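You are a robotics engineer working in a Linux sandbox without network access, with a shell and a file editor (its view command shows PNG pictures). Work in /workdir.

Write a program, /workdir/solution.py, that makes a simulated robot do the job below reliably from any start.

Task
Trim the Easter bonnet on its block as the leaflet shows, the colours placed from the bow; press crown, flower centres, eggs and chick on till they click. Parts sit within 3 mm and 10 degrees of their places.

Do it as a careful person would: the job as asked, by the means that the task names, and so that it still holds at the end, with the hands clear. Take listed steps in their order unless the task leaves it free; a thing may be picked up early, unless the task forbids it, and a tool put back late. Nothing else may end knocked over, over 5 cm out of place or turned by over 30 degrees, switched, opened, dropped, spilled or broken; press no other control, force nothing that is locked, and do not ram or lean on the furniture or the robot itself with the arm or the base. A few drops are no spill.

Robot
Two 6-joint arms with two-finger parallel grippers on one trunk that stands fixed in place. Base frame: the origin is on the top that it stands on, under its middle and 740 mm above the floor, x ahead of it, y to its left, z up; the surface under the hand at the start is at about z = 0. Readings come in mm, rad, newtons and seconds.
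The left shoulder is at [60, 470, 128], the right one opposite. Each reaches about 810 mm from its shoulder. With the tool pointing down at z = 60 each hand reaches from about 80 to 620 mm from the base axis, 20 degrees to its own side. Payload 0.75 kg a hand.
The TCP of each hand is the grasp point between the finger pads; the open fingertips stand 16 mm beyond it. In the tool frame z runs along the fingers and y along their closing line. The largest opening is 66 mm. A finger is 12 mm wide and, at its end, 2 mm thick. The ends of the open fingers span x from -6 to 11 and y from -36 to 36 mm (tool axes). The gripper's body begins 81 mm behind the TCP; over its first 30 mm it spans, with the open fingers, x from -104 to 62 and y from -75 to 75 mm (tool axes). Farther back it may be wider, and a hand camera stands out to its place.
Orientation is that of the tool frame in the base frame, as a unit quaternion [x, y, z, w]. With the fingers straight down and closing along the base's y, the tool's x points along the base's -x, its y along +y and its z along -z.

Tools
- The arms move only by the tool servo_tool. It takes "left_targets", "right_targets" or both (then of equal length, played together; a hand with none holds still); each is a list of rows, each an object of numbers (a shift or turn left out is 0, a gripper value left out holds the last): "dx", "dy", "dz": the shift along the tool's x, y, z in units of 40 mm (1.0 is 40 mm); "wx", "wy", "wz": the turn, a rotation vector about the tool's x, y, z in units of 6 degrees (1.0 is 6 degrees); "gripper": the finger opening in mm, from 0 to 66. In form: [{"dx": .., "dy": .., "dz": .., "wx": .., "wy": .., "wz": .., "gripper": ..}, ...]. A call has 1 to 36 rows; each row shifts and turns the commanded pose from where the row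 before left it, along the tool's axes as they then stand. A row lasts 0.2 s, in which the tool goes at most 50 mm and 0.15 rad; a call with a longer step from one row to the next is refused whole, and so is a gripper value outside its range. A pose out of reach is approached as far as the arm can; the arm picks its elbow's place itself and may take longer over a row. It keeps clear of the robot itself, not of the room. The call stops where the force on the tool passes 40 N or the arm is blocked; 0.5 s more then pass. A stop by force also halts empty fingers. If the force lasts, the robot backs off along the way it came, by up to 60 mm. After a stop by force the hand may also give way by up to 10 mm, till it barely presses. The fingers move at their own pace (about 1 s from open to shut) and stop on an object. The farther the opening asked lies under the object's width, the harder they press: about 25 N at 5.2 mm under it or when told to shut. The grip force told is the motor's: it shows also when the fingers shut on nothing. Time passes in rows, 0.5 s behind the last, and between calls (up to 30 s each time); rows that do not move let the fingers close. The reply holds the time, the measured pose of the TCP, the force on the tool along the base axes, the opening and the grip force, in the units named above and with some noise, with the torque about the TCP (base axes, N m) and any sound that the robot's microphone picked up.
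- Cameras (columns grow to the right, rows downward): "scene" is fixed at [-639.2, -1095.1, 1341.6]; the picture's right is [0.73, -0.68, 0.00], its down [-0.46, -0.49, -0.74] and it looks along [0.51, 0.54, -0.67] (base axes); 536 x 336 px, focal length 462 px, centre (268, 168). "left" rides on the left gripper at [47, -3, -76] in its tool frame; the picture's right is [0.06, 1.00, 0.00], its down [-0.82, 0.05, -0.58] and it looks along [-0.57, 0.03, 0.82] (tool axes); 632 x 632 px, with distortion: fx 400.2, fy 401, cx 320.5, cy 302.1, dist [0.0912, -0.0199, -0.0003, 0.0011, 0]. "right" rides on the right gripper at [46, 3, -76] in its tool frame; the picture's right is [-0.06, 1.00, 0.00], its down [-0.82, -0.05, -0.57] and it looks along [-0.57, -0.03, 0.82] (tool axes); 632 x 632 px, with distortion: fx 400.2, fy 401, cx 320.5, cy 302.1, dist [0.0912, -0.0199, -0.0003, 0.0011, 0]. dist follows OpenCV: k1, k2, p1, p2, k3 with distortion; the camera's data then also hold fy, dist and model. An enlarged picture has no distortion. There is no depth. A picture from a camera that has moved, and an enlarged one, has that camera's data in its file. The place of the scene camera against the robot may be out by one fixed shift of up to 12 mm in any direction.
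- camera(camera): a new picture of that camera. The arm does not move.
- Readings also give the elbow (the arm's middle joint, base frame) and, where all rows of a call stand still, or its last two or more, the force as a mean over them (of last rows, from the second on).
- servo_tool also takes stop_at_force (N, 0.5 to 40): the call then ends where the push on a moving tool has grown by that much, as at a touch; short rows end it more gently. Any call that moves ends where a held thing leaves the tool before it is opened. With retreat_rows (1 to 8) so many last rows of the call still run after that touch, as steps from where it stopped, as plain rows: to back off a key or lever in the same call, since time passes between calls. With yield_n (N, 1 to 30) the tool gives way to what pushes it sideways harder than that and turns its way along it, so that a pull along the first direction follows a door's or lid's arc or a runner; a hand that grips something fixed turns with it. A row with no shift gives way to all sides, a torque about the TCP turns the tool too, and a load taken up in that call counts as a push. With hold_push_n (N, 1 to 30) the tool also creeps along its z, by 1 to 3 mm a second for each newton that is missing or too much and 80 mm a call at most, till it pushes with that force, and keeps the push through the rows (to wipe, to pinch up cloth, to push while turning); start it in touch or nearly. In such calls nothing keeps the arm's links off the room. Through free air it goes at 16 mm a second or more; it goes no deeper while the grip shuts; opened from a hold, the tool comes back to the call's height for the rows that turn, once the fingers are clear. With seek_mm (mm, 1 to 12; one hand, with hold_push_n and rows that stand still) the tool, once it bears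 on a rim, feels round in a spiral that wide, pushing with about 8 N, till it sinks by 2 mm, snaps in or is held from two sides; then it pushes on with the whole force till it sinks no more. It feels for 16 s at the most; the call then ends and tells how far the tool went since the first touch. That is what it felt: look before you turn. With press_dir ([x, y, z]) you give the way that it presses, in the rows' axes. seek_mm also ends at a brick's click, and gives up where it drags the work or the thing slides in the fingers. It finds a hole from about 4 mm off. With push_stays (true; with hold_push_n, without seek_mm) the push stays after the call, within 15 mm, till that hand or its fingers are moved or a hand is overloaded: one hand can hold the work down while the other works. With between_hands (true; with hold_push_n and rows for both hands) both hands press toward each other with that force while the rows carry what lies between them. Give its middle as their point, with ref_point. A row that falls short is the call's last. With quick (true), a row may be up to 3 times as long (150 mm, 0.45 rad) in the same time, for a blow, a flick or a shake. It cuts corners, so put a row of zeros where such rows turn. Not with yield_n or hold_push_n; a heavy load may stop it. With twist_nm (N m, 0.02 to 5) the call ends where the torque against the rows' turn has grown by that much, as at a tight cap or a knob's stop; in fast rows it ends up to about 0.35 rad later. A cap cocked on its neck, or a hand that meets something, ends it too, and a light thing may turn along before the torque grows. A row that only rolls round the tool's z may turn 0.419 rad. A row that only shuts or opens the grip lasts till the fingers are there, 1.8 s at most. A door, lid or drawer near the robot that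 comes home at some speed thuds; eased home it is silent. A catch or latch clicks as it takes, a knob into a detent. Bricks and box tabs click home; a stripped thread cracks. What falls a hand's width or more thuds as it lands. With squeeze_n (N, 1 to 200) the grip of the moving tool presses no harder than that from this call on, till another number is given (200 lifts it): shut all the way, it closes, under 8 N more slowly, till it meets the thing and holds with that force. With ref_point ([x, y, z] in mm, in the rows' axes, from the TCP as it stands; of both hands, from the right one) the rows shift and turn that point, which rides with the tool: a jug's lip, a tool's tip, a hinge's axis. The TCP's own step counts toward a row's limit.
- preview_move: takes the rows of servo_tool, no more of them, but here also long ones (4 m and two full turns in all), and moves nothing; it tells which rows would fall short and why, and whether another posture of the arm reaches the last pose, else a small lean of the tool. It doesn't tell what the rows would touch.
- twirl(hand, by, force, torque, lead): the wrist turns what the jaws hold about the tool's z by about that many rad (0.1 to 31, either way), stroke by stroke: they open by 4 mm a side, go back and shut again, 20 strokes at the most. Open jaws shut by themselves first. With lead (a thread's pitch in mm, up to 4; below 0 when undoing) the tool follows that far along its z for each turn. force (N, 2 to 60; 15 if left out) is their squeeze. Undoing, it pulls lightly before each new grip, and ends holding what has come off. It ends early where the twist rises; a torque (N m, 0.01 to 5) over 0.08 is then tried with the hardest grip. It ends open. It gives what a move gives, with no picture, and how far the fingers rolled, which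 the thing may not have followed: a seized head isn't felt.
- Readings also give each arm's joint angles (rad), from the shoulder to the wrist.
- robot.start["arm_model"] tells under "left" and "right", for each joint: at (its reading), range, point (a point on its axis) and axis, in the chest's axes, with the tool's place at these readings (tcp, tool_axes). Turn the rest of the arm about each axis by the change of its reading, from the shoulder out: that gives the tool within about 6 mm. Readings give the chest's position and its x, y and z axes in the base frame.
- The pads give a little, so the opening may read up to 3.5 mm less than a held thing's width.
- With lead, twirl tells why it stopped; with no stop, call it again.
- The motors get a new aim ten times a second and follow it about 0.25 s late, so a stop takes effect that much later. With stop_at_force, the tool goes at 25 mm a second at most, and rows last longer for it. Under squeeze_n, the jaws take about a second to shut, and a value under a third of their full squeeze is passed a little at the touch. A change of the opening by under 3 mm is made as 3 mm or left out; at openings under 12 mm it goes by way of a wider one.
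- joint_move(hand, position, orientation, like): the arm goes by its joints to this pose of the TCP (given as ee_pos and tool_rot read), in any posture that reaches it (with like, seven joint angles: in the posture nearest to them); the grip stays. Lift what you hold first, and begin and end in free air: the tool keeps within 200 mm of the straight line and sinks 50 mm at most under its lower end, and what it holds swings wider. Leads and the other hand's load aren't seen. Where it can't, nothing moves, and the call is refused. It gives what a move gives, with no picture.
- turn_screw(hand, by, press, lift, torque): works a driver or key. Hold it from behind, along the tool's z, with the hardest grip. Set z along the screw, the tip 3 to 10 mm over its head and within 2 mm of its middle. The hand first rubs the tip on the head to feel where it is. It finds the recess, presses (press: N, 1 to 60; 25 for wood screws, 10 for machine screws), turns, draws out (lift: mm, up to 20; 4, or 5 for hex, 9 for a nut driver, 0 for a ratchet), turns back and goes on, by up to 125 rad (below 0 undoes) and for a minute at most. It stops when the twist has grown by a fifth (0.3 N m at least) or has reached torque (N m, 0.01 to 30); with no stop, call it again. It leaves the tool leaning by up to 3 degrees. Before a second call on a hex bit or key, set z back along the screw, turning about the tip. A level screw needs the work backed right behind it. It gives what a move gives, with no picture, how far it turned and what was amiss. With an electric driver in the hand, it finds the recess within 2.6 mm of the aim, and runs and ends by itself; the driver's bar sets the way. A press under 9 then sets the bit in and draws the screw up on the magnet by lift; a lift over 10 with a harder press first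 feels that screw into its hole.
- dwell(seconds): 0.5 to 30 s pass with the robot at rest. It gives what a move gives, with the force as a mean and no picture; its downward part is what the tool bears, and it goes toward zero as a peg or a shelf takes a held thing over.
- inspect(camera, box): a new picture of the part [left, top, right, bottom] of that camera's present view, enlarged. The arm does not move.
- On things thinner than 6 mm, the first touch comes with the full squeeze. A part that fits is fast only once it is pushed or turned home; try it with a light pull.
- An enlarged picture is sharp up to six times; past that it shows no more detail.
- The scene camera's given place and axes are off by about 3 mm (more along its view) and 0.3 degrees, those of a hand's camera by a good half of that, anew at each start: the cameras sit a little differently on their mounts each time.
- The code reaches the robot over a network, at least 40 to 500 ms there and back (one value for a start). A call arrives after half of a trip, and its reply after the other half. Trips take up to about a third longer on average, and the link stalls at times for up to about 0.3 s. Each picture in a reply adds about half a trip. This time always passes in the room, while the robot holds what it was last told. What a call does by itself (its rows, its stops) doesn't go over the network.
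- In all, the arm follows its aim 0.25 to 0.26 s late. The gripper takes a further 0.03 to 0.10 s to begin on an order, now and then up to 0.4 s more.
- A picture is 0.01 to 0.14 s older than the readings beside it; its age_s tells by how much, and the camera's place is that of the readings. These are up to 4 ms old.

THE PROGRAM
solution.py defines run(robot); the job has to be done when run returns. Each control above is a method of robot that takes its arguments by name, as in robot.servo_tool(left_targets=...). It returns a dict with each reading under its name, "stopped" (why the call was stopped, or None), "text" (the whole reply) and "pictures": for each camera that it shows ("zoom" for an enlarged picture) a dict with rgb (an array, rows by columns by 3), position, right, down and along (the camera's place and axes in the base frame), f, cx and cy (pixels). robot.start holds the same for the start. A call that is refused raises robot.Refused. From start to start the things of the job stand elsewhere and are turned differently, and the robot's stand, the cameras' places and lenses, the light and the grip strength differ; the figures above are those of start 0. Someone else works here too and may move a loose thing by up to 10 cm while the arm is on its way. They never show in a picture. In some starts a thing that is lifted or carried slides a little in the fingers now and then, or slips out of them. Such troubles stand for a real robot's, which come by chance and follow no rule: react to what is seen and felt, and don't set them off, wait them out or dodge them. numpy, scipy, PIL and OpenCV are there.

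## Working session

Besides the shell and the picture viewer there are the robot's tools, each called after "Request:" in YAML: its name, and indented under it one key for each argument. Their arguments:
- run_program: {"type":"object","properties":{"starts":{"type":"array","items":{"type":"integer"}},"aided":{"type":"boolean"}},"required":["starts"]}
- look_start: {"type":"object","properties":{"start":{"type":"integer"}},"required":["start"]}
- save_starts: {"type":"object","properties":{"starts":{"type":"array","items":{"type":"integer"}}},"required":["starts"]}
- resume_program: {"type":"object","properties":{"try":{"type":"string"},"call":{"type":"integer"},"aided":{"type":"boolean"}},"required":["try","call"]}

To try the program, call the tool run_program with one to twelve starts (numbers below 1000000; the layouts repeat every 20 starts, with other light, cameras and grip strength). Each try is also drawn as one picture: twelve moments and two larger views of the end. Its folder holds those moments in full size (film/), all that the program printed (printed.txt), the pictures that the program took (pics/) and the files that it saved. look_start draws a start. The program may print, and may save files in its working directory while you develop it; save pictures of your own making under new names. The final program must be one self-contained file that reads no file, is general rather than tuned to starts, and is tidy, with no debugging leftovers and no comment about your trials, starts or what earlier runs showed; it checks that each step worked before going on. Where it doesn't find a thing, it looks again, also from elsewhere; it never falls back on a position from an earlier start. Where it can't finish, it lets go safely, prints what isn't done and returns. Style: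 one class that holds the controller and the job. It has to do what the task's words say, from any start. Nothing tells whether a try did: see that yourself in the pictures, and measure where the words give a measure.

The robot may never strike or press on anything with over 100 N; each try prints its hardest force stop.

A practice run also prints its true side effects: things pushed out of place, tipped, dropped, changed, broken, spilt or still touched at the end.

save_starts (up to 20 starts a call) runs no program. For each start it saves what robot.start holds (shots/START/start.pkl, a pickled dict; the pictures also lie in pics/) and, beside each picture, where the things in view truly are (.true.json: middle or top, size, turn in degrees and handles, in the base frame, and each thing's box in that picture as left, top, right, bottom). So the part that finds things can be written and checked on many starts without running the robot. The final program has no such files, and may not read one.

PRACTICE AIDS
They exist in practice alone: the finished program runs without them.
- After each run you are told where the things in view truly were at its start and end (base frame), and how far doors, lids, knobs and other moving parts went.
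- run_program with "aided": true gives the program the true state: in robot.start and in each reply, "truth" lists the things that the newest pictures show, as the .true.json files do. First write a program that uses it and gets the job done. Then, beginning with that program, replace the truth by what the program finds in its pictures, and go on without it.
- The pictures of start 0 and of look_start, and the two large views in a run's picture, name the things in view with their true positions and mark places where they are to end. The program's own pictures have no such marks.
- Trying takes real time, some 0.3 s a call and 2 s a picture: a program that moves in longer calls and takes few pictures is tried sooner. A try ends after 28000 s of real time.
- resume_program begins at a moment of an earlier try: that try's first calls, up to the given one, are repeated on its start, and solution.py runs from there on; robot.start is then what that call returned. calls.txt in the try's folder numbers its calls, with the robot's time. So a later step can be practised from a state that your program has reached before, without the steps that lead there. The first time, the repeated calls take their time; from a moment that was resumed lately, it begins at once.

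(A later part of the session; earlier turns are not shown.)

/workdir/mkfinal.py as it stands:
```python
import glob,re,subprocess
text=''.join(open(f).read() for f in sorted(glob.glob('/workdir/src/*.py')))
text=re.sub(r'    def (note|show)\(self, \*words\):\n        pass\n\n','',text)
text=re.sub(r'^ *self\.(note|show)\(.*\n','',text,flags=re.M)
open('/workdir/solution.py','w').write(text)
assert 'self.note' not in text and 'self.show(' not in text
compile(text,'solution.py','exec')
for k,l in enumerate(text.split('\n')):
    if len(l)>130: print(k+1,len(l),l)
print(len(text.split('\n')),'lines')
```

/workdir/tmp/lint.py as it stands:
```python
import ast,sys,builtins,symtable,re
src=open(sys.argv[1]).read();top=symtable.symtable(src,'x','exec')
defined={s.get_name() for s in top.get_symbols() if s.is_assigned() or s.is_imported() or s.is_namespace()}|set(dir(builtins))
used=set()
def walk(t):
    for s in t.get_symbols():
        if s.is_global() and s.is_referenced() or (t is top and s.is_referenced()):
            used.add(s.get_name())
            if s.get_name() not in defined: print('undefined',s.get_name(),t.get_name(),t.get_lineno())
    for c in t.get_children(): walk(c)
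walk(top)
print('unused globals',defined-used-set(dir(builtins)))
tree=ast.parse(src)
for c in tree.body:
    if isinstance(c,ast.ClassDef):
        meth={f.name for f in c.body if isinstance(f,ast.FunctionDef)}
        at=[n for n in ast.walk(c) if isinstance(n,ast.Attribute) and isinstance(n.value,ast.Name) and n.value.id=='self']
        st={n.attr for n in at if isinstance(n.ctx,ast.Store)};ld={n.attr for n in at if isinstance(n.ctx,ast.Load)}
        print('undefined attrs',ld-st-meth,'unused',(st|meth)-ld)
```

```bash
cd /workdir && python mkfinal.py && python tmp/lint.py solution.py; diff old/solution_082.py solution.py; cp solution.py old/solution_088.py; cp -r src old/src_m
```

```text
2240 lines
unused globals {'run'}
undefined attrs set() unused {'__init__', 'work'}
585a586,596
> def leaning_brim(views, place):
>     """The pose of the brim that lies or leans somewhere near the place; None if the pictures don't show it and its bow."""
>     slack, fits = [30, 30, 20, 0.2, 0.2, 0.01], []
>     for view in views:
>         scores, frames = search(view, RIM, "straw", stances("brim", place, True), 150)
>         starts = [fit([view], RIM, "straw", frame, slack, (32, 16, 8, 4)).frame for frame in frames[np.argsort(-scores)[:3]]]
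>         fits += [fit(views, RIM, "straw", start, slack, (24, 12, 6, 3, 2)) for start in starts]
>     rim = max(fits, key=lambda rim: rim.points)
>     return next((frame for view in views if rim.share > 0.35 and (frame := toward_bow(view, rim.frame)) is not None), None)
> 
> 
1142a1154
> EAVES = 99.      # this far from the block's middle, things rise clear of the brim
1336a1349,1350
>                 elif thing.step and thing.kind == "brim":   # more room here: a finger that gets under the brim lifts it
>                     posts.append([[*thing.frame[:2, 3], EAVES + 4.5, BLOCK_TOP - 10, -np.inf]])
1456a1471,1476
>     def overhang(self, thing):
>         """How far the loose or held part has to move away from the block to be clear of the brim's place, and which way."""
>         form, frame = SHAPES[thing.kind], self.tool() @ thing.hold if thing is self.held else thing.frame
>         away = (middle(thing.kind, frame) - self.the("block").frame[:3, 3]) * [1, 1, 0]
>         return EAVES + max(form.radius, form.height / 2) - norm(away), spin(2, heading(away))[:, 0]
> 
1538c1558,1559
<         if self.on_bonnet(thing) and not self.check_bonnet([self.without(view, [thing]) for view in views]):
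---
>         checked = self.on_bonnet(thing) and self.check_bonnet([self.without(view, [thing]) for view in views])
>         if self.the("brim").step and self.overhang(thing)[0] > 0 and not checked:
1659a1681
>         place = block.frame[:3, 3]
1674a1697,1701
>         elif (frame := leaning_brim(views, place)) is not None and (tilt(frame) > 0.06 or abs(frame[2, 3] - BLOCK_TOP) > 8):
>             self.move_bonnet(frame)
>             base = examine([self.without(view, [brim]) for view in views], block.sort, place, 110)
>             block.frame = base.frame if base and base.quality > 0.5 else pose(place)
>             return self.remount()
1827c1854
<             tips = np.r_[place[:2], floor + 6] + np.outer(np.linspace(-back, ahead - size, 6), way)
---
>             tips = np.r_[place[:2], floor + min(6, form.height / 5)] + np.outer(np.linspace(-back, ahead - size, 6), way)
1828a1856
>             rides_over = 30 * np.maximum(0.4 - rots[:, :, 2] @ way, 0) * (thing.kind in CUPS)    # unless the fingertips lead
1831c1859
<                 costs += self.effort(hand, tools[0], 0, full)
---
>                 costs += self.effort(hand, tools[0], 0, full) + rides_over
1869c1897
<         """Raise the held part. If it sticks on the bonnet and takes that along, set both back and let go."""
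---
>         """Raise the held part, past the brim's edge. If it sticks on the bonnet and takes that along, set both back."""
1871a1900,1902
>             depth, way = self.overhang(thing)
>             if self.the("brim").step and depth > 0 and (start @ thing.hold)[2, 3] < BLOCK_TOP:
>                 self.glide(shifted(start, depth * way + UP * 4), 4)
1882a1914,1942
>     def remount(self):
>         """Take the bonnet that has come off its block by the crown, and set it back on."""
>         brim, crown = self.the("brim"), self.the("crown")
>         seat = standing([*self.the("block").frame[:2, 3], BLOCK_TOP], heading(brim.frame[:3, 0]))
>         room = self.room(*(thing for thing in self.things if thing.step))
>         takes = shifted(grips("crown", crown.frame)[0], 5 * crown.frame[:3, 2])
>         puts = seat @ inv(brim.frame) @ takes
>         costs = np.array([sum(self.effort(hand, tools, WIDEST, room) for tools in (takes, puts)) for hand in HANDS])
>         costs += 20 * lean_of(puts) ** 2 + 200 * takes[:, 2, 1] ** 2
>         side, k = np.unravel_index(costs.argmin(), costs.shape)
>         if costs[side, k] == np.inf:
>             raise RuntimeError("the bonnet is off its block and can't be reached")
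>         self.failed.append((HANDS[side], takes[k]))
>         self.use(HANDS[side])
>         self.travel(self.near(shifted(takes[k], UP * 80)), WIDEST)
>         self.settle(shifted(takes[k], UP * 35), tolerance=1)
>         if self.alight(takes[k]) < 5:
>             try:
>                 self.grip()
>                 if self.opening[self.hand] > 0.85 * GRIPS["crown"][2]:
>                     self.rise(max(BLOCK_TOP + 55 - brim.frame[2, 3], 30), 6)
>                     self.glide(shifted(puts[k], UP * 55), 6)
>                     self.settle(shifted(puts[k], UP * 35), tolerance=1.5)
>                     self.move_bonnet(seat)
>                     self.alight(puts[k], 2.)
>             finally:
>                 self.spread(WIDEST)
>         self.rise(80)
> 
1884c1944
<         """Push a part that can't be gripped where it lies."""
---
>         """Push a part that can't be gripped where it lies, and draw back just till the hand can rise."""
1895c1955,1956
<             self.glide(start, 8)
---
>             way_back = between(end, start, 20)[1:]
>             self.glide(way_back[np.argmax(np.minimum(leeway_in(self.room(thing), way_back, hand_balls(0)), 0))], 8)
```

Request:
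run_program:
  starts: [314,315,316,317,318,319,320,321,322,323,324,327]

```text
start 314: the program ran to its end; ended at 2531 s after 1164 calls; force stops 0; side effects: none; picture: runs/088_start314/film.png
truly, at the start (base frame, mm): wooden hat block middle [346.0, 129.0, 34.0], turned -91.0 degrees; bonnet brim middle [247.0, 333.0, 13.0], turned -84.0 degrees; lilac hatband middle [434.0, 305.0, 7.0], turned -66.0 degrees; yarn nest middle [425.0, 471.0, 7.0], turned -19.0 degrees; felt leaf ring middle [167.0, 90.0, 6.0], turned 102.0 degrees; large pink flower middle [326.0, -135.0, 9.0], turned -67.0 degrees; small purple flower middle [407.0, -205.0, 9.0], turned -76.0 degrees; felt leaf ring middle [191.0, -74.0, 6.0], turned 171.0 degrees; large lilac flower middle [408.0, -135.0, 9.0], turned 17.0 degrees; small white flower middle [81.0, 68.0, 9.0], turned 41.0 degrees; felt leaf ring middle [59.0, -112.0, 6.0], turned -97.0 degrees; large purple flower middle [279.0, -2.0, 9.0], turned -19.0 degrees; small pink flower middle [171.0, -171.0, 9.0], turned -27.0 degrees; bonnet crown middle [482.0, 170.0, 26.0], turned -77.0 degrees; felt chick middle [435.0, 369.0, 12.0], turned -128.0 degrees; flower centre middle [389.0, -67.0, 8.0], turned 57.0 degrees
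truly, at the end (base frame, mm): wooden hat block middle [346.0, 128.0, 34.0], turned -91.0 degrees; bonnet brim middle [346.0, 128.0, 53.0], turned -93.0 degrees; lilac hatband middle [346.0, 128.0, 50.0], turned -69.0 degrees; yarn nest middle [347.0, 128.0, 86.0], turned -14.0 degrees; felt leaf ring middle [332.0, 64.0, 49.0], turned 88.0 degrees; large pink flower middle [332.0, 64.0, 55.0], turned -121.0 degrees; small purple flower middle [332.0, 63.0, 58.0], turned 29.0 degrees; felt leaf ring middle [409.0, 148.0, 49.0], turned 88.0 degrees; large lilac flower middle [409.0, 148.0, 55.0], turned -1.0 degrees; small white flower middle [409.0, 148.0, 58.0], turned 90.0 degrees; felt leaf ring middle [297.0, 173.0, 49.0], turned 29.0 degrees; large purple flower middle [297.0, 173.0, 55.0], turned 60.0 degrees; small pink flower middle [297.0, 173.0, 58.0], turned -89.0 degrees; bonnet crown middle [346.0, 128.0, 69.0], turned -79.0 degrees; felt chick middle [346.0, 128.0, 103.0], turned -95.0 degrees; flower centre middle [409.0, 147.0, 65.0], turned -72.0 degrees

start 315: the program ran to its end; ended at 2875 s after 1372 calls; force stops 0; side effects: none; picture: runs/088_start315/film.png
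truly, at the start (base frame, mm): wooden hat block middle [354.0, 43.0, 34.0], turned -93.0 degrees; bonnet brim middle [233.0, 258.0, 13.0], turned 179.0 degrees; lilac hatband middle [486.0, 251.0, 7.0], turned -79.0 degrees; yarn nest middle [357.0, 412.0, 7.0], turned -81.0 degrees; felt leaf ring middle [194.0, -32.0, 6.0], turned -117.0 degrees; large pink flower middle [343.0, -235.0, 9.0], turned -94.0 degrees; small purple flower middle [353.0, -80.0, 9.0], turned -126.0 degrees; felt leaf ring middle [245.0, -201.0, 6.0], turned -88.0 degrees; large lilac flower middle [374.0, -350.0, 9.0], turned 98.0 degrees; small white flower middle [121.0, -29.0, 9.0], turned -165.0 degrees; felt leaf ring middle [92.0, -198.0, 6.0], turned -179.0 degrees; large purple flower middle [422.0, -193.0, 9.0], turned 125.0 degrees; small pink flower middle [466.0, -374.0, 9.0], turned -147.0 degrees; bonnet crown middle [491.0, 93.0, 26.0], turned 16.0 degrees; felt chick middle [391.0, 297.0, 12.0], turned 167.0 degrees; flower centre middle [416.0, -119.0, 8.0], turned 32.0 degrees
truly, at the end (base frame, mm): wooden hat block middle [354.0, 43.0, 34.0], turned -93.0 degrees; bonnet brim middle [355.0, 43.0, 53.0], turned 178.0 degrees; lilac hatband middle [355.0, 44.0, 50.0], turned -130.0 degrees; yarn nest middle [355.0, 44.0, 86.0], turned -78.0 degrees; felt leaf ring middle [290.0, 57.0, 49.0], turned -122.0 degrees; large pink flower middle [290.0, 57.0, 55.0], turned -92.0 degrees; small purple flower middle [290.0, 57.0, 58.0], turned -123.0 degrees; felt leaf ring middle [375.0, -19.0, 49.0], turned 58.0 degrees; large lilac flower middle [374.0, -20.0, 55.0], turned 147.0 degrees; small white flower middle [375.0, -19.0, 58.0], turned 115.0 degrees; felt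 leaf ring middle [399.0, 92.0, 49.0], turned 178.0 degrees; large purple flower middle [399.0, 93.0, 55.0], turned 147.0 degrees; small pink flower middle [399.0, 92.0, 58.0], turned -123.0 degrees; bonnet crown middle [355.0, 43.0, 69.0], turned 12.0 degrees; felt chick middle [355.0, 43.0, 103.0], turned 179.0 degrees; flower centre middle [375.0, -20.0, 65.0], turned 103.0 degrees

start 316: the program ran to its end; ended at 2659 s after 1188 calls; force stops 0; side effects: none; picture: runs/088_start316/film.png
truly, at the start (base frame, mm): wooden hat block middle [329.0, 236.0, 34.0], turned -96.0 degrees; bonnet brim middle [281.0, 443.0, 13.0], turned -94.0 degrees; lilac hatband middle [466.0, 391.0, 7.0], turned -90.0 degrees; yarn nest middle [434.0, 547.0, 7.0], turned 65.0 degrees; felt leaf ring middle [131.0, -18.0, 6.0], turned 110.0 degrees; large pink flower middle [316.0, 10.0, 9.0], turned -76.0 degrees; small purple flower middle [410.0, -34.0, 9.0], turned -51.0 degrees; felt leaf ring middle [77.0, 162.0, 6.0], turned 125.0 degrees; large lilac flower middle [340.0, -67.0, 9.0], turned -75.0 degrees; small white flower middle [379.0, 113.0, 9.0], turned -172.0 degrees; felt leaf ring middle [165.0, -130.0, 6.0], turned 64.0 degrees; large purple flower middle [295.0, 102.0, 9.0], turned -74.0 degrees; small pink flower middle [192.0, 119.0, 9.0], turned -65.0 degrees; bonnet crown middle [470.0, 294.0, 26.0], turned -91.0 degrees; felt chick middle [303.0, 603.0, 12.0], turned -110.0 degrees; flower centre middle [509.0, 509.0, 8.0], turned 77.0 degrees
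truly, at the end (base frame, mm): bonnet brim middle [330.0, 236.0, 53.0], turned -95.0 degrees; lilac hatband middle [330.0, 236.0, 50.0], turned -142.0 degrees; yarn nest middle [330.0, 237.0, 86.0], turned -69.0 degrees; felt leaf ring middle [393.0, 253.0, 49.0], turned 85.0 degrees; large pink flower middle [313.0, 173.0, 55.0], turned -65.0 degrees; small purple flower middle [312.0, 173.0, 58.0], turned -95.0 degrees; felt leaf ring middle [312.0, 173.0, 49.0], turned 144.0 degrees; large lilac flower middle [394.0, 252.0, 55.0], turned 176.0 degrees; small white flower middle [393.0, 253.0, 58.0], turned 146.0 degrees; felt leaf ring middle [284.0, 283.0, 49.0], turned 144.0 degrees; large purple flower middle [284.0, 283.0, 55.0], turned -6.0 degrees; small pink flower middle [283.0, 283.0, 58.0], turned -96.0 degrees; bonnet crown middle [330.0, 236.0, 69.0], turned -94.0 degrees; felt chick middle [330.0, 236.0, 103.0], turned -95.0 degrees; flower centre middle [393.0, 253.0, 65.0], turned 88.0 degrees; blue felt egg middle [266.0, 219.0, 60.0], turned 90.0 degrees

start 317: the program ran to its end; ended at 2978 s after 1257 calls; force stops 0; side effects: none; picture: runs/088_start317/film.png
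truly, at the start (base frame, mm): wooden hat block middle [321.0, 341.0, 34.0], turned -84.0 degrees; bonnet brim middle [323.0, 538.0, 13.0], turned -90.0 degrees; lilac hatband middle [484.0, 558.0, 7.0], turned 95.0 degrees; yarn nest middle [385.0, 753.0, 7.0], turned -152.0 degrees; felt leaf ring middle [155.0, 247.0, 6.0], turned -74.0 degrees; large pink flower middle [63.0, 175.0, 9.0], turned -77.0 degrees; small purple flower middle [463.0, -53.0, 9.0], turned -157.0 degrees; felt leaf ring middle [225.0, 155.0, 6.0], turned -85.0 degrees; large lilac flower middle [384.0, -20.0, 9.0], turned -9.0 degrees; small white flower middle [423.0, 184.0, 9.0], turned -81.0 degrees; felt leaf ring middle [166.0, 15.0, 6.0], turned -19.0 degrees; large purple flower middle [332.0, 168.0, 9.0], turned -76.0 degrees; small pink flower middle [308.0, 48.0, 9.0], turned -154.0 degrees; bonnet crown middle [479.0, 409.0, 26.0], turned -79.0 degrees; felt chick middle [482.0, 678.0, 12.0], turned 24.0 degrees; flower centre middle [202.0, 432.0, 8.0], turned 121.0 degrees
truly, at the end (base frame, mm): wooden hat block middle [321.0, 341.0, 34.0], turned -84.0 degrees; bonnet brim middle [322.0, 340.0, 53.0], turned -94.0 degrees; lilac hatband middle [322.0, 340.0, 50.0], turned 89.0 degrees; yarn nest middle [322.0, 340.0, 86.0], turned -145.0 degrees; felt leaf ring middle [385.0, 359.0, 49.0], turned -94.0 degrees; large pink flower middle [306.0, 276.0, 55.0], turned -65.0 degrees; small purple flower middle [305.0, 276.0, 58.0], turned -94.0 degrees; felt leaf ring middle [306.0, 276.0, 49.0], turned 26.0 degrees; large lilac flower middle [385.0, 359.0, 55.0], turned -64.0 degrees; small white flower middle [386.0, 358.0, 58.0], turned -93.0 degrees; felt leaf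 ring middle [275.0, 386.0, 49.0], turned -94.0 degrees; large purple flower middle [274.0, 387.0, 55.0], turned -64.0 degrees; small pink flower middle [274.0, 386.0, 58.0], turned -152.0 degrees; bonnet crown middle [322.0, 340.0, 69.0], turned -81.0 degrees; felt chick middle [322.0, 340.0, 103.0], turned -97.0 degrees; flower centre middle [274.0, 386.0, 65.0], turned -174.0 degrees

start 318: the program ran to its end; ended at 3103 s after 1305 calls; force stops 0; side effects: none; picture: runs/088_start318/film.png
truly, at the start (base frame, mm): wooden hat block middle [314.0, 238.0, 34.0], turned -99.0 degrees; bonnet brim middle [307.0, 466.0, 13.0], turned -95.0 degrees; lilac hatband middle [484.0, 522.0, 7.0], turned -105.0 degrees; yarn nest middle [439.0, 609.0, 7.0], turned -178.0 degrees; felt leaf ring middle [245.0, 77.0, 6.0], turned -83.0 degrees; large pink flower middle [365.0, -64.0, 9.0], turned -107.0 degrees; small purple flower middle [173.0, -7.0, 9.0], turned -152.0 degrees; felt leaf ring middle [239.0, -189.0, 6.0], turned -179.0 degrees; large lilac flower middle [382.0, -141.0, 9.0], turned -165.0 degrees; small white flower middle [114.0, 133.0, 9.0], turned 16.0 degrees; felt leaf ring middle [160.0, -78.0, 6.0], turned 102.0 degrees; large purple flower middle [345.0, 98.0, 9.0], turned -40.0 degrees; small pink flower middle [363.0, 23.0, 9.0], turned -171.0 degrees; bonnet crown middle [466.0, 285.0, 26.0], turned 154.0 degrees; felt chick middle [391.0, 680.0, 12.0], turned 12.0 degrees; flower centre middle [484.0, 398.0, 8.0], turned -147.0 degrees
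truly, at the end (base frame, mm): bonnet brim middle [313.0, 238.0, 53.0], turned -91.0 degrees; lilac hatband middle [313.0, 238.0, 50.0], turned -107.0 degrees; yarn nest middle [312.0, 238.0, 86.0], turned -177.0 degrees; felt leaf ring middle [301.0, 174.0, 49.0], turned -91.0 degrees; large pink flower middle [301.0, 174.0, 55.0], turned -56.0 degrees; small purple flower middle [301.0, 174.0, 58.0], turned -29.0 degrees; felt leaf ring middle [263.0, 282.0, 49.0], turned 28.0 degrees; large lilac flower middle [375.0, 260.0, 55.0], turned -122.0 degrees; small white flower middle [375.0, 260.0, 58.0], turned 29.0 degrees; felt leaf ring middle [375.0, 260.0, 49.0], turned 90.0 degrees; large purple flower middle [263.0, 281.0, 55.0], turned -2.0 degrees; small pink flower middle [264.0, 281.0, 58.0], turned 149.0 degrees; bonnet crown middle [313.0, 238.0, 69.0], turned 156.0 degrees; felt chick middle [313.0, 238.0, 103.0], turned -93.0 degrees; flower centre middle [300.0, 173.0, 65.0], turned -127.0 degrees; blue felt egg middle [251.0, 217.0, 60.0], turned -69.0 degrees

start 319: the program ran to its end; ended at 3036 s after 1295 calls; force stops 0; side effects: none; picture: runs/088_start319/film.png
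truly, at the start (base frame, mm): wooden hat block middle [333.0, -15.0, 34.0], turned -81.0 degrees; bonnet brim middle [218.0, 228.0, 13.0], turned 5.0 degrees; lilac hatband middle [483.0, 159.0, 7.0], turned -91.0 degrees; yarn nest middle [394.0, 301.0, 7.0], turned -82.0 degrees; felt leaf ring middle [182.0, -58.0, 6.0], turned -89.0 degrees; large pink flower middle [109.0, -155.0, 9.0], turned 96.0 degrees; small purple flower middle [399.0, -254.0, 9.0], turned 54.0 degrees; felt leaf ring middle [254.0, -226.0, 6.0], turned 174.0 degrees; large lilac flower middle [322.0, -382.0, 9.0], turned 99.0 degrees; small white flower middle [340.0, -168.0, 9.0], turned -61.0 degrees; felt leaf ring middle [181.0, -333.0, 6.0], turned 147.0 degrees; large purple flower middle [475.0, -426.0, 9.0], turned -34.0 degrees; small pink flower middle [479.0, -351.0, 9.0], turned -26.0 degrees; bonnet crown middle [399.0, 135.0, 26.0], turned -79.0 degrees; felt chick middle [417.0, 209.0, 12.0], turned -48.0 degrees; flower centre middle [322.0, -223.0, 8.0], turned 21.0 degrees
truly, at the end (base frame, mm): bonnet brim middle [333.0, -15.0, 53.0], turned -113.0 degrees; lilac hatband middle [333.0, -16.0, 50.0], turned -86.0 degrees; yarn nest middle [333.0, -15.0, 86.0], turned 145.0 degrees; felt leaf ring middle [296.0, -71.0, 49.0], turned -53.0 degrees; large pink flower middle [296.0, -71.0, 55.0], turned 98.0 degrees; small purple flower middle [297.0, -71.0, 58.0], turned 68.0 degrees; felt leaf ring middle [399.0, -19.0, 49.0], turned -173.0 degrees; large lilac flower middle [399.0, -19.0, 55.0], turned -144.0 degrees; small white flower middle [399.0, -19.0, 58.0], turned 6.0 degrees; felt leaf ring middle [303.0, 43.0, 49.0], turned 67.0 degrees; large purple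 flower middle [303.0, 43.0, 55.0], turned 157.0 degrees; small pink flower middle [303.0, 43.0, 58.0], turned -52.0 degrees; bonnet crown middle [333.0, -15.0, 69.0], turned -73.0 degrees; felt chick middle [333.0, -15.0, 103.0], turned -119.0 degrees; flower centre middle [399.0, -19.0, 65.0], turned 71.0 degrees; blue felt egg middle [267.0, -11.0, 60.0], turned 38.0 degrees

start 320: the program ran to its end; ended at 2850 s after 1344 calls; force stops 0; side effects: none; picture: runs/088_start320/film.png
truly, at the start (base frame, mm): wooden hat block middle [253.0, -27.0, 34.0], turned -89.0 degrees; bonnet brim middle [215.0, 233.0, 13.0], turned -125.0 degrees; lilac hatband middle [407.0, 189.0, 7.0], turned 14.0 degrees; yarn nest middle [430.0, 322.0, 7.0], turned -105.0 degrees; felt leaf ring middle [224.0, -180.0, 6.0], turned 130.0 degrees; large pink flower middle [371.0, -324.0, 9.0], turned 22.0 degrees; small purple flower middle [451.0, -403.0, 9.0], turned 106.0 degrees; felt leaf ring middle [225.0, -437.0, 6.0], turned -174.0 degrees; large lilac flower middle [290.0, -322.0, 9.0], turned -64.0 degrees; small white flower middle [-4.0, -188.0, 9.0], turned 127.0 degrees; felt leaf ring middle [204.0, -331.0, 6.0], turned -59.0 degrees; large purple flower middle [373.0, -243.0, 9.0], turned 76.0 degrees; small pink flower middle [1.0, -298.0, 9.0], turned 127.0 degrees; bonnet crown middle [428.0, 85.0, 26.0], turned -80.0 degrees; felt chick middle [378.0, 415.0, 12.0], turned -18.0 degrees; flower centre middle [122.0, -133.0, 8.0], turned 3.0 degrees
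truly, at the end (base frame, mm): wooden hat block middle [253.0, -27.0, 34.0], turned -89.0 degrees; bonnet brim middle [254.0, -27.0, 53.0], turned -126.0 degrees; lilac hatband middle [254.0, -27.0, 50.0], turned 21.0 degrees; yarn nest middle [254.0, -27.0, 86.0], turned -113.0 degrees; felt leaf ring middle [207.0, -73.0, 49.0], turned 115.0 degrees; large pink flower middle [207.0, -73.0, 55.0], turned 25.0 degrees; small purple flower middle [207.0, -73.0, 58.0], turned 115.0 degrees; felt leaf ring middle [237.0, 37.0, 49.0], turned -6.0 degrees; large lilac flower middle [317.0, -45.0, 55.0], turned -36.0 degrees; small white flower middle [317.0, -45.0, 58.0], turned 113.0 degrees; felt leaf ring middle [317.0, -45.0, 49.0], turned -6.0 degrees; large purple flower middle [237.0, 37.0, 55.0], turned 84.0 degrees; small pink flower middle [237.0, 37.0, 58.0], turned -6.0 degrees; bonnet crown middle [254.0, -27.0, 69.0], turned -103.0 degrees; felt chick middle [254.0, -27.0, 103.0], turned -125.0 degrees; flower centre middle [237.0, 37.0, 65.0], turned 130.0 degrees

start 321: the program ran to its end; ended at 3085 s after 1366 calls; force stops 0; side effects: none; picture: runs/088_start321/film.png
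truly, at the start (base frame, mm): wooden hat block middle [333.0, 22.0, 34.0], turned -109.0 degrees; bonnet brim middle [273.0, 273.0, 13.0], turned 158.0 degrees; lilac hatband middle [484.0, 201.0, 7.0], turned 101.0 degrees; yarn nest middle [496.0, 313.0, 7.0], turned 171.0 degrees; felt leaf ring middle [232.0, -133.0, 6.0], turned -94.0 degrees; large pink flower middle [404.0, -320.0, 9.0], turned -6.0 degrees; small purple flower middle [444.0, -392.0, 9.0], turned 35.0 degrees; felt leaf ring middle [215.0, -341.0, 6.0], turned -99.0 degrees; large lilac flower middle [292.0, -342.0, 9.0], turned 165.0 degrees; small white flower middle [154.0, -62.0, 9.0], turned -121.0 degrees; felt leaf ring middle [141.0, -223.0, 6.0], turned 149.0 degrees; large purple flower middle [307.0, -158.0, 9.0], turned -5.0 degrees; small pink flower middle [283.0, -244.0, 9.0], turned -179.0 degrees; bonnet crown middle [480.0, 63.0, 26.0], turned -98.0 degrees; felt chick middle [480.0, 393.0, 12.0], turned 7.0 degrees; flower centre middle [419.0, 243.0, 8.0], turned -168.0 degrees
truly, at the end (base frame, mm): bonnet brim middle [333.0, 23.0, 53.0], turned 178.0 degrees; lilac hatband middle [333.0, 23.0, 50.0], turned 146.0 degrees; yarn nest middle [332.0, 23.0, 86.0], turned 141.0 degrees; felt leaf ring middle [268.0, 37.0, 49.0], turned -61.0 degrees; large pink flower middle [268.0, 37.0, 55.0], turned 28.0 degrees; small purple flower middle [268.0, 36.0, 58.0], turned -1.0 degrees; felt leaf ring middle [376.0, 72.0, 49.0], turned 119.0 degrees; large lilac flower middle [353.0, -40.0, 55.0], turned 149.0 degrees; small white flower middle [353.0, -39.0, 58.0], turned -122.0 degrees; felt leaf ring middle [353.0, -40.0, 49.0], turned 58.0 degrees; large purple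 flower middle [376.0, 72.0, 55.0], turned -91.0 degrees; small pink flower middle [376.0, 72.0, 58.0], turned -122.0 degrees; bonnet crown middle [333.0, 23.0, 69.0], turned -103.0 degrees; felt chick middle [333.0, 23.0, 103.0], turned -178.0 degrees; flower centre middle [268.0, 37.0, 65.0], turned 172.0 degrees; blue felt egg middle [312.0, 86.0, 60.0], turned -125.0 degrees

start 322: the program ran to its end; ended at 3044 s after 1420 calls; force stops 0; side effects: none; picture: runs/088_start322/film.png
truly, at the start (base frame, mm): wooden hat block middle [339.0, 68.0, 34.0], turned -103.0 degrees; bonnet brim middle [220.0, 348.0, 13.0], turned -92.0 degrees; lilac hatband middle [449.0, 230.0, 7.0], turned -31.0 degrees; yarn nest middle [391.0, 452.0, 7.0], turned -59.0 degrees; felt leaf ring middle [194.0, -85.0, 6.0], turned -80.0 degrees; large pink flower middle [424.0, -306.0, 9.0], turned 20.0 degrees; small purple flower middle [193.0, -156.0, 9.0], turned 179.0 degrees; felt leaf ring middle [101.0, -153.0, 6.0], turned 127.0 degrees; large lilac flower middle [335.0, -262.0, 9.0], turned -73.0 degrees; small white flower middle [155.0, -344.0, 9.0], turned -75.0 degrees; felt leaf ring middle [248.0, -300.0, 6.0], turned -57.0 degrees; large purple flower middle [173.0, 29.0, 9.0], turned -15.0 degrees; small pink flower middle [346.0, -130.0, 9.0], turned -29.0 degrees; bonnet crown middle [492.0, 399.0, 26.0], turned 147.0 degrees; felt chick middle [431.0, 306.0, 12.0], turned -84.0 degrees; flower centre middle [296.0, -178.0, 8.0], turned 33.0 degrees
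truly, at the end (base frame, mm): bonnet brim middle [339.0, 67.0, 53.0], turned -86.0 degrees; lilac hatband middle [340.0, 67.0, 50.0], turned -58.0 degrees; yarn nest middle [339.0, 67.0, 86.0], turned -57.0 degrees; felt leaf ring middle [332.0, 1.0, 49.0], turned -87.0 degrees; large pink flower middle [332.0, 2.0, 55.0], turned 3.0 degrees; small purple flower middle [332.0, 2.0, 58.0], turned 153.0 degrees; felt leaf ring middle [399.0, 95.0, 49.0], turned -85.0 degrees; large lilac flower middle [399.0, 94.0, 55.0], turned -115.0 degrees; small white flower middle [399.0, 94.0, 58.0], turned -83.0 degrees; felt leaf ring middle [286.0, 106.0, 49.0], turned -145.0 degrees; large purple flower middle [286.0, 106.0, 55.0], turned 4.0 degrees; small pink flower middle [286.0, 107.0, 58.0], turned -30.0 degrees; bonnet crown middle [339.0, 67.0, 69.0], turned 152.0 degrees; felt chick middle [339.0, 67.0, 103.0], turned -89.0 degrees; flower centre middle [400.0, 94.0, 65.0], turned -44.0 degrees; blue felt egg middle [279.0, 40.0, 60.0], turned -72.0 degrees

start 323: the program ran to its end; ended at 3023 s after 1464 calls; force stops 0; side effects: none; picture: runs/088_start323/film.png
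truly, at the start (base frame, mm): wooden hat block middle [326.0, 140.0, 34.0], turned -95.0 degrees; bonnet brim middle [302.0, 361.0, 13.0], turned -106.0 degrees; yarn nest middle [483.0, 442.0, 7.0], turned 112.0 degrees; felt leaf ring middle [251.0, -21.0, 6.0], turned -84.0 degrees; large pink flower middle [377.0, -107.0, 9.0], turned -100.0 degrees; small purple flower middle [88.0, -86.0, 9.0], turned -65.0 degrees; felt leaf ring middle [105.0, 16.0, 6.0], turned -175.0 degrees; large lilac flower middle [352.0, -190.0, 9.0], turned 0.0 degrees; small white flower middle [417.0, -10.0, 9.0], turned 131.0 degrees; felt leaf ring middle [244.0, -231.0, 6.0], turned -159.0 degrees; large purple flower middle [335.0, -27.0, 9.0], turned -42.0 degrees; small pink flower middle [155.0, -67.0, 9.0], turned -74.0 degrees; bonnet crown middle [462.0, 188.0, 26.0], turned -80.0 degrees; felt chick middle [421.0, 554.0, 12.0], turned 96.0 degrees; flower centre middle [487.0, 349.0, 8.0], turned 132.0 degrees; blue felt egg middle [278.0, -138.0, 12.0], turned -103.0 degrees
truly, at the end (base frame, mm): bonnet brim middle [326.0, 139.0, 53.0], turned -104.0 degrees; lilac hatband middle [326.0, 140.0, 50.0], turned -73.0 degrees; yarn nest middle [326.0, 139.0, 86.0], turned 108.0 degrees; felt leaf ring middle [299.0, 79.0, 49.0], turned -48.0 degrees; large pink flower middle [299.0, 79.0, 55.0], turned -137.0 degrees; small purple flower middle [299.0, 79.0, 58.0], turned 136.0 degrees; felt leaf ring middle [391.0, 146.0, 49.0], turned -162.0 degrees; large lilac flower middle [391.0, 146.0, 55.0], turned -134.0 degrees; small white flower middle [391.0, 145.0, 58.0], turned -164.0 degrees; felt leaf ring middle [287.0, 193.0, 49.0], turned -104.0 degrees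; large purple flower middle [287.0, 193.0, 55.0], turned 106.0 degrees; small pink flower middle [287.0, 193.0, 58.0], turned -103.0 degrees; bonnet crown middle [326.0, 139.0, 69.0], turned -83.0 degrees; felt chick middle [326.0, 139.0, 103.0], turned -100.0 degrees; flower centre middle [287.0, 193.0, 65.0], turned 74.0 degrees; blue felt egg middle [260.0, 132.0, 60.0], turned -26.0 degrees

start 324: the program ran to its end; ended at 2753 s after 1317 calls; force stops 0; side effects: none; picture: runs/088_start324/film.png
truly, at the start (base frame, mm): wooden hat block middle [332.0, 36.0, 34.0], turned -90.0 degrees; bonnet brim middle [200.0, 257.0, 13.0], turned -99.0 degrees; lilac hatband middle [484.0, 205.0, 7.0], turned 79.0 degrees; yarn nest middle [377.0, 357.0, 7.0], turned 118.0 degrees; felt leaf ring middle [331.0, -113.0, 6.0], turned -102.0 degrees; large pink flower middle [63.0, -131.0, 9.0], turned -43.0 degrees; small purple flower middle [285.0, -260.0, 9.0], turned -68.0 degrees; felt leaf ring middle [212.0, -219.0, 6.0], turned -93.0 degrees; large lilac flower middle [190.0, -38.0, 9.0], turned -82.0 degrees; small white flower middle [398.0, -329.0, 9.0], turned 76.0 degrees; felt leaf ring middle [124.0, -332.0, 6.0], turned 143.0 degrees; large purple flower middle [354.0, -215.0, 9.0], turned 102.0 degrees; small pink flower middle [410.0, -137.0, 9.0], turned -87.0 degrees; bonnet crown middle [469.0, 93.0, 26.0], turned -100.0 degrees; felt chick middle [375.0, 176.0, 12.0], turned -3.0 degrees; flower centre middle [524.0, -98.0, 8.0], turned 6.0 degrees
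truly, at the end (base frame, mm): bonnet brim middle [333.0, 37.0, 53.0], turned 164.0 degrees; lilac hatband middle [333.0, 38.0, 50.0], turned 58.0 degrees; yarn nest middle [333.0, 37.0, 86.0], turned 112.0 degrees; felt leaf ring middle [337.0, -28.0, 49.0], turned -77.0 degrees; large pink flower middle [274.0, 67.0, 55.0], turned -105.0 degrees; small purple flower middle [274.0, 67.0, 58.0], turned -136.0 degrees; felt leaf ring middle [274.0, 67.0, 49.0], turned -15.0 degrees; large lilac flower middle [338.0, -28.0, 55.0], turned -107.0 degrees; small white flower middle [337.0, -28.0, 58.0], turned 43.0 degrees; felt leaf ring middle [387.0, 75.0, 49.0], turned -76.0 degrees; large purple flower middle [387.0, 75.0, 55.0], turned -164.0 degrees; small pink flower middle [388.0, 75.0, 58.0], turned 44.0 degrees; bonnet crown middle [333.0, 37.0, 69.0], turned -103.0 degrees; felt chick middle [333.0, 37.0, 103.0], turned 165.0 degrees; flower centre middle [388.0, 74.0, 65.0], turned -97.0 degrees; blue felt egg middle [328.0, 103.0, 60.0], turned 20.0 degrees

start 327: the program ran to its end; ended at 2584 s after 1174 calls; force stops 0; side effects: none; picture: runs/088_start327/film.png
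truly, at the start (base frame, mm): wooden hat block middle [314.0, 230.0, 34.0], turned -83.0 degrees; bonnet brim middle [323.0, 438.0, 13.0], turned -90.0 degrees; lilac hatband middle [470.0, 384.0, 7.0], turned -81.0 degrees; yarn nest middle [480.0, 549.0, 7.0], turned 39.0 degrees; felt leaf ring middle [114.0, 221.0, 6.0], turned 14.0 degrees; large pink flower middle [264.0, 3.0, 9.0], turned 0.0 degrees; small purple flower middle [483.0, -136.0, 9.0], turned 30.0 degrees; felt leaf ring middle [391.0, -82.0, 6.0], turned 10.0 degrees; large lilac flower middle [260.0, -109.0, 9.0], turned -164.0 degrees; felt leaf ring middle [169.0, -37.0, 6.0], turned -67.0 degrees; large purple flower middle [341.0, 54.0, 9.0], turned -53.0 degrees; small pink flower middle [137.0, 62.0, 9.0], turned -26.0 degrees; bonnet crown middle [473.0, 292.0, 26.0], turned -62.0 degrees; felt chick middle [245.0, 610.0, 12.0], turned 42.0 degrees; flower centre middle [481.0, 394.0, 11.0], turned -160.0 degrees; blue felt egg middle [372.0, -168.0, 12.0], turned -69.0 degrees
truly, at the end (base frame, mm): bonnet brim middle [315.0, 228.0, 53.0], turned -90.0 degrees; lilac hatband middle [315.0, 228.0, 50.0], turned -115.0 degrees; yarn nest middle [315.0, 228.0, 86.0], turned 38.0 degrees; felt leaf ring middle [303.0, 163.0, 49.0], turned 30.0 degrees; large pink flower middle [304.0, 163.0, 55.0], turned -1.0 degrees; small purple flower middle [304.0, 163.0, 58.0], turned 30.0 degrees; felt leaf ring middle [264.0, 271.0, 49.0], turned -91.0 degrees; large lilac flower middle [376.0, 250.0, 55.0], turned -60.0 degrees; small white flower middle [376.0, 250.0, 58.0], turned -90.0 degrees; felt leaf ring middle [376.0, 251.0, 49.0], turned -30.0 degrees; large purple flower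 middle [265.0, 271.0, 55.0], turned -61.0 degrees; small pink flower middle [264.0, 271.0, 58.0], turned -31.0 degrees; bonnet crown middle [315.0, 228.0, 69.0], turned -58.0 degrees; felt chick middle [315.0, 228.0, 103.0], turned -90.0 degrees; flower centre middle [377.0, 251.0, 65.0], turned -121.0 degrees; blue felt egg middle [253.0, 205.0, 60.0], turned -90.0 degrees
```

```bash
cd /workdir && cmp solution.py old/solution_088.py && wc -c runs/088_start*/printed.txt | tail -13 && cat > tmp/ends2.py <<'EOF'
import glob, cv2, numpy as np, json
tiles=[]
for d in sorted(glob.glob('runs/088_start*')):
    im=cv2.imread(d+'/film.png');big=im[600:,:640]
    f=cv2.imread(sorted(glob.glob(d+'/film/*.png'))[-1])
    mag=(big[...,0]>230)&(big[...,1]<40)&(big[...,2]>230);ys,xs=np.nonzero(mag);cx,cy=int(np.median(xs)),int(np.median(ys))
    f=cv2.copyMakeBorder(f,80,80,80,80,cv2.BORDER_CONSTANT)[cy+15:cy+145,cx+15:cx+145]
    f=cv2.resize(f,(390,390),interpolation=cv2.INTER_CUBIC);cv2.putText(f,d[-3:],(8,28),0,1,(0,0,255),2);tiles.append(f)
cv2.imwrite('tmp/m.png', np.vstack([np.hstack(tiles[k:k+4]) for k in range(0,12,4)]))
EOF
python tmp/ends2.py
```

```text
0 runs/088_start314/printed.txt
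0 runs/088_start315/printed.txt
0 runs/088_start316/printed.txt
0 runs/088_start317/printed.txt
0 runs/088_start318/printed.txt
0 runs/088_start319/printed.txt
0 runs/088_start320/printed.txt
0 runs/088_start321/printed.txt
0 runs/088_start322/printed.txt
0 runs/088_start323/printed.txt
0 runs/088_start324/printed.txt
0 runs/088_start327/printed.txt
0 total
```

View /workdir/tmp/m.png

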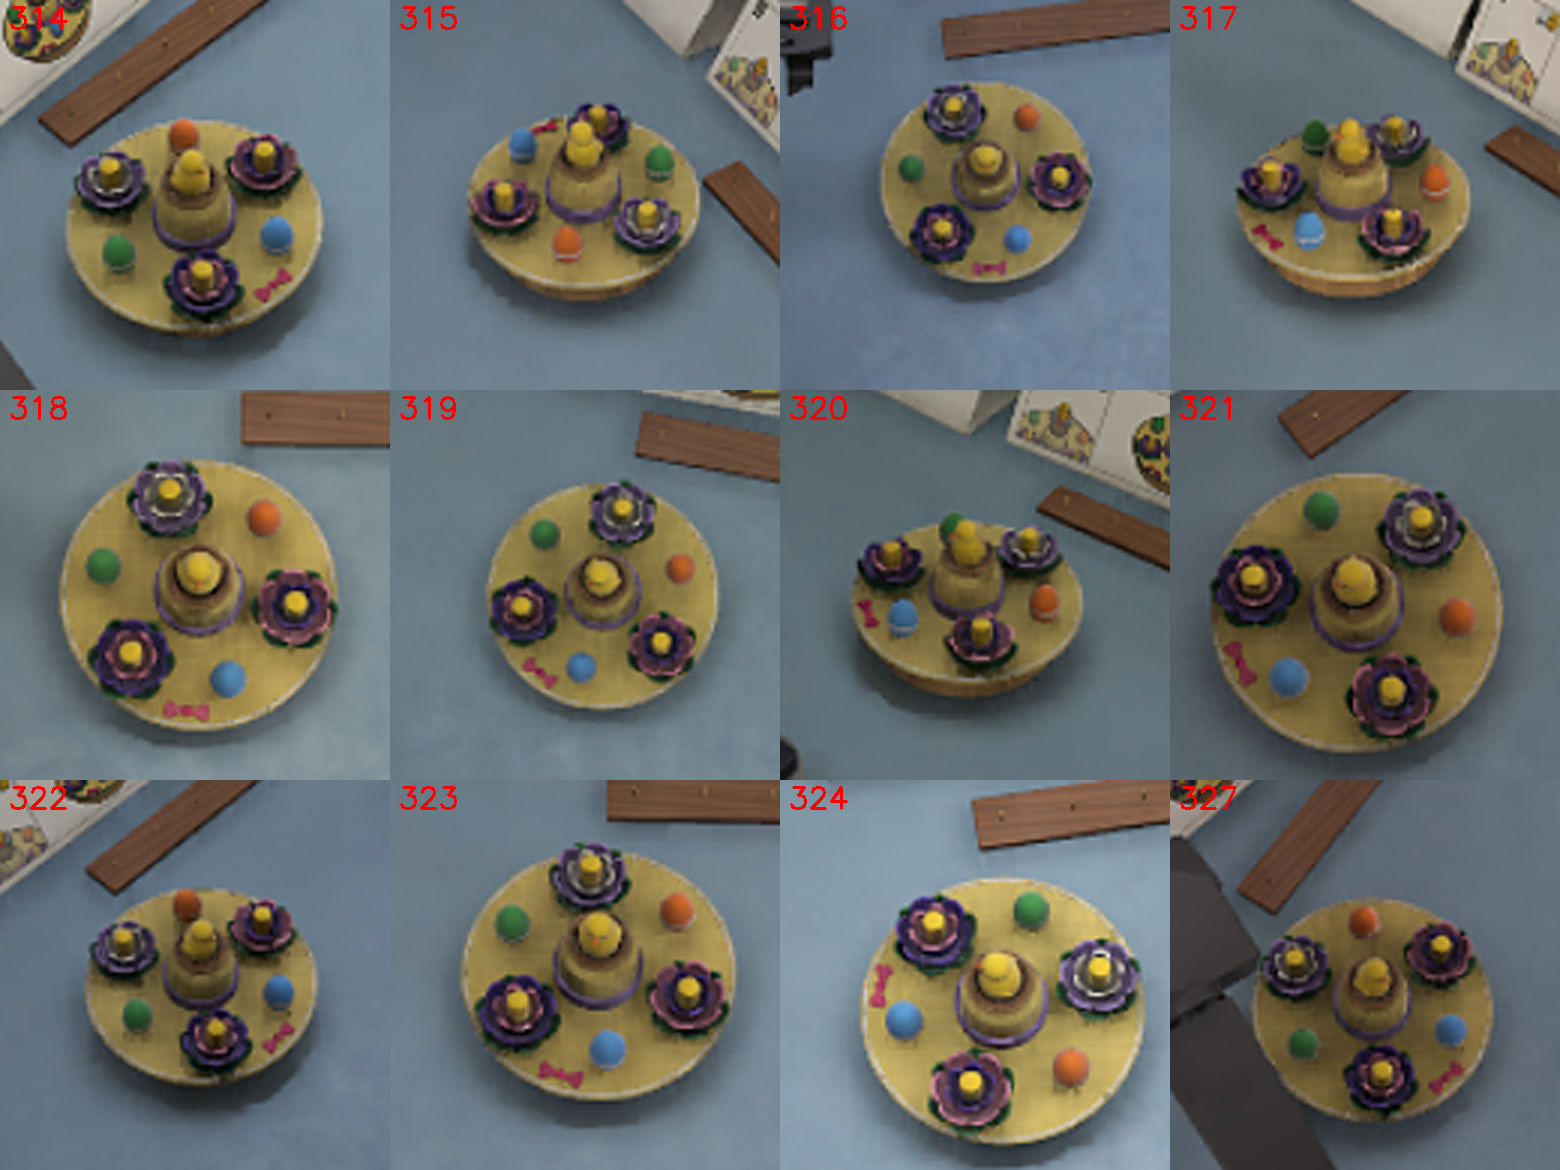

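```bash
cd /workdir && for d in runs/088_start*; do echo "$d: $(grep joint_move $d/calls.txt | tail -n +3 | awk '{printf "%s@%s ", $1, $2}')"; done; ls runs/088_start314; awk '{print $4}' runs/088_start3*/calls.txt | sort | uniq -c
```

```text
runs/088_start314: 
runs/088_start315: 79@252.6 253@574.9 436@946.3 
runs/088_start316: 968@2140.6 
runs/088_start317: 646@1545.8 
runs/088_start318: 248@590.9 301@708.1 489@1125.7 819@1968.9 
runs/088_start319: 178@443.3 1295@3035.8 
runs/088_start320: 
runs/088_start321: 918@2145.1 
runs/088_start322: 
runs/088_start323: 304@626.0 400@818.8 612@1214.8 639@1277.5 
runs/088_start324: 270@581.3 390@779.6 
runs/088_start327: 1041@2310.9 
calls.txt
film
film.png
pics
printed.txt
solution.py
   3701 camera
     43 joint_move
  11922 servo_tool
```

```bash
cd /workdir && cat > tmp/slips.py <<'EOF'
import glob,cv2,numpy as np
rows=[]
for d in sorted(glob.glob('runs/088_start*')):
    L=[l.split() for l in open(d+'/calls.txt')]
    cam=[int(l[0]) for l in L if l[3]=='camera']
    P=sorted([f for f in glob.glob(d+'/pics/*.png') if not f.split('/')[-1].startswith('000')],key=lambda f:int(f.split('/')[-1].split('_')[0]))
    for l in [l for l in L if l[3]=='joint_move'][2:]:
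        k=int(np.searchsorted(cam,int(l[0])))
        ims=[cv2.resize(cv2.imread(P[min(j,len(P)-1)]),(196,196),interpolation=cv2.INTER_AREA) for j in (k-1,k,k+1,k+2)]
        row=np.hstack(ims+[np.full((196,8,3),255,np.uint8)]);cv2.putText(row,f'{d[-3:]} {l[1]}',(4,16),0,.55,(0,0,255),2);rows.append(row)
while len(rows)%2: rows.append(rows[0]*0)
cv2.imwrite('tmp/m.png',np.vstack([np.hstack(rows[k:k+2]) for k in range(0,len(rows),2)]))
EOF
python tmp/slips.py
```

```text
(no output)
```

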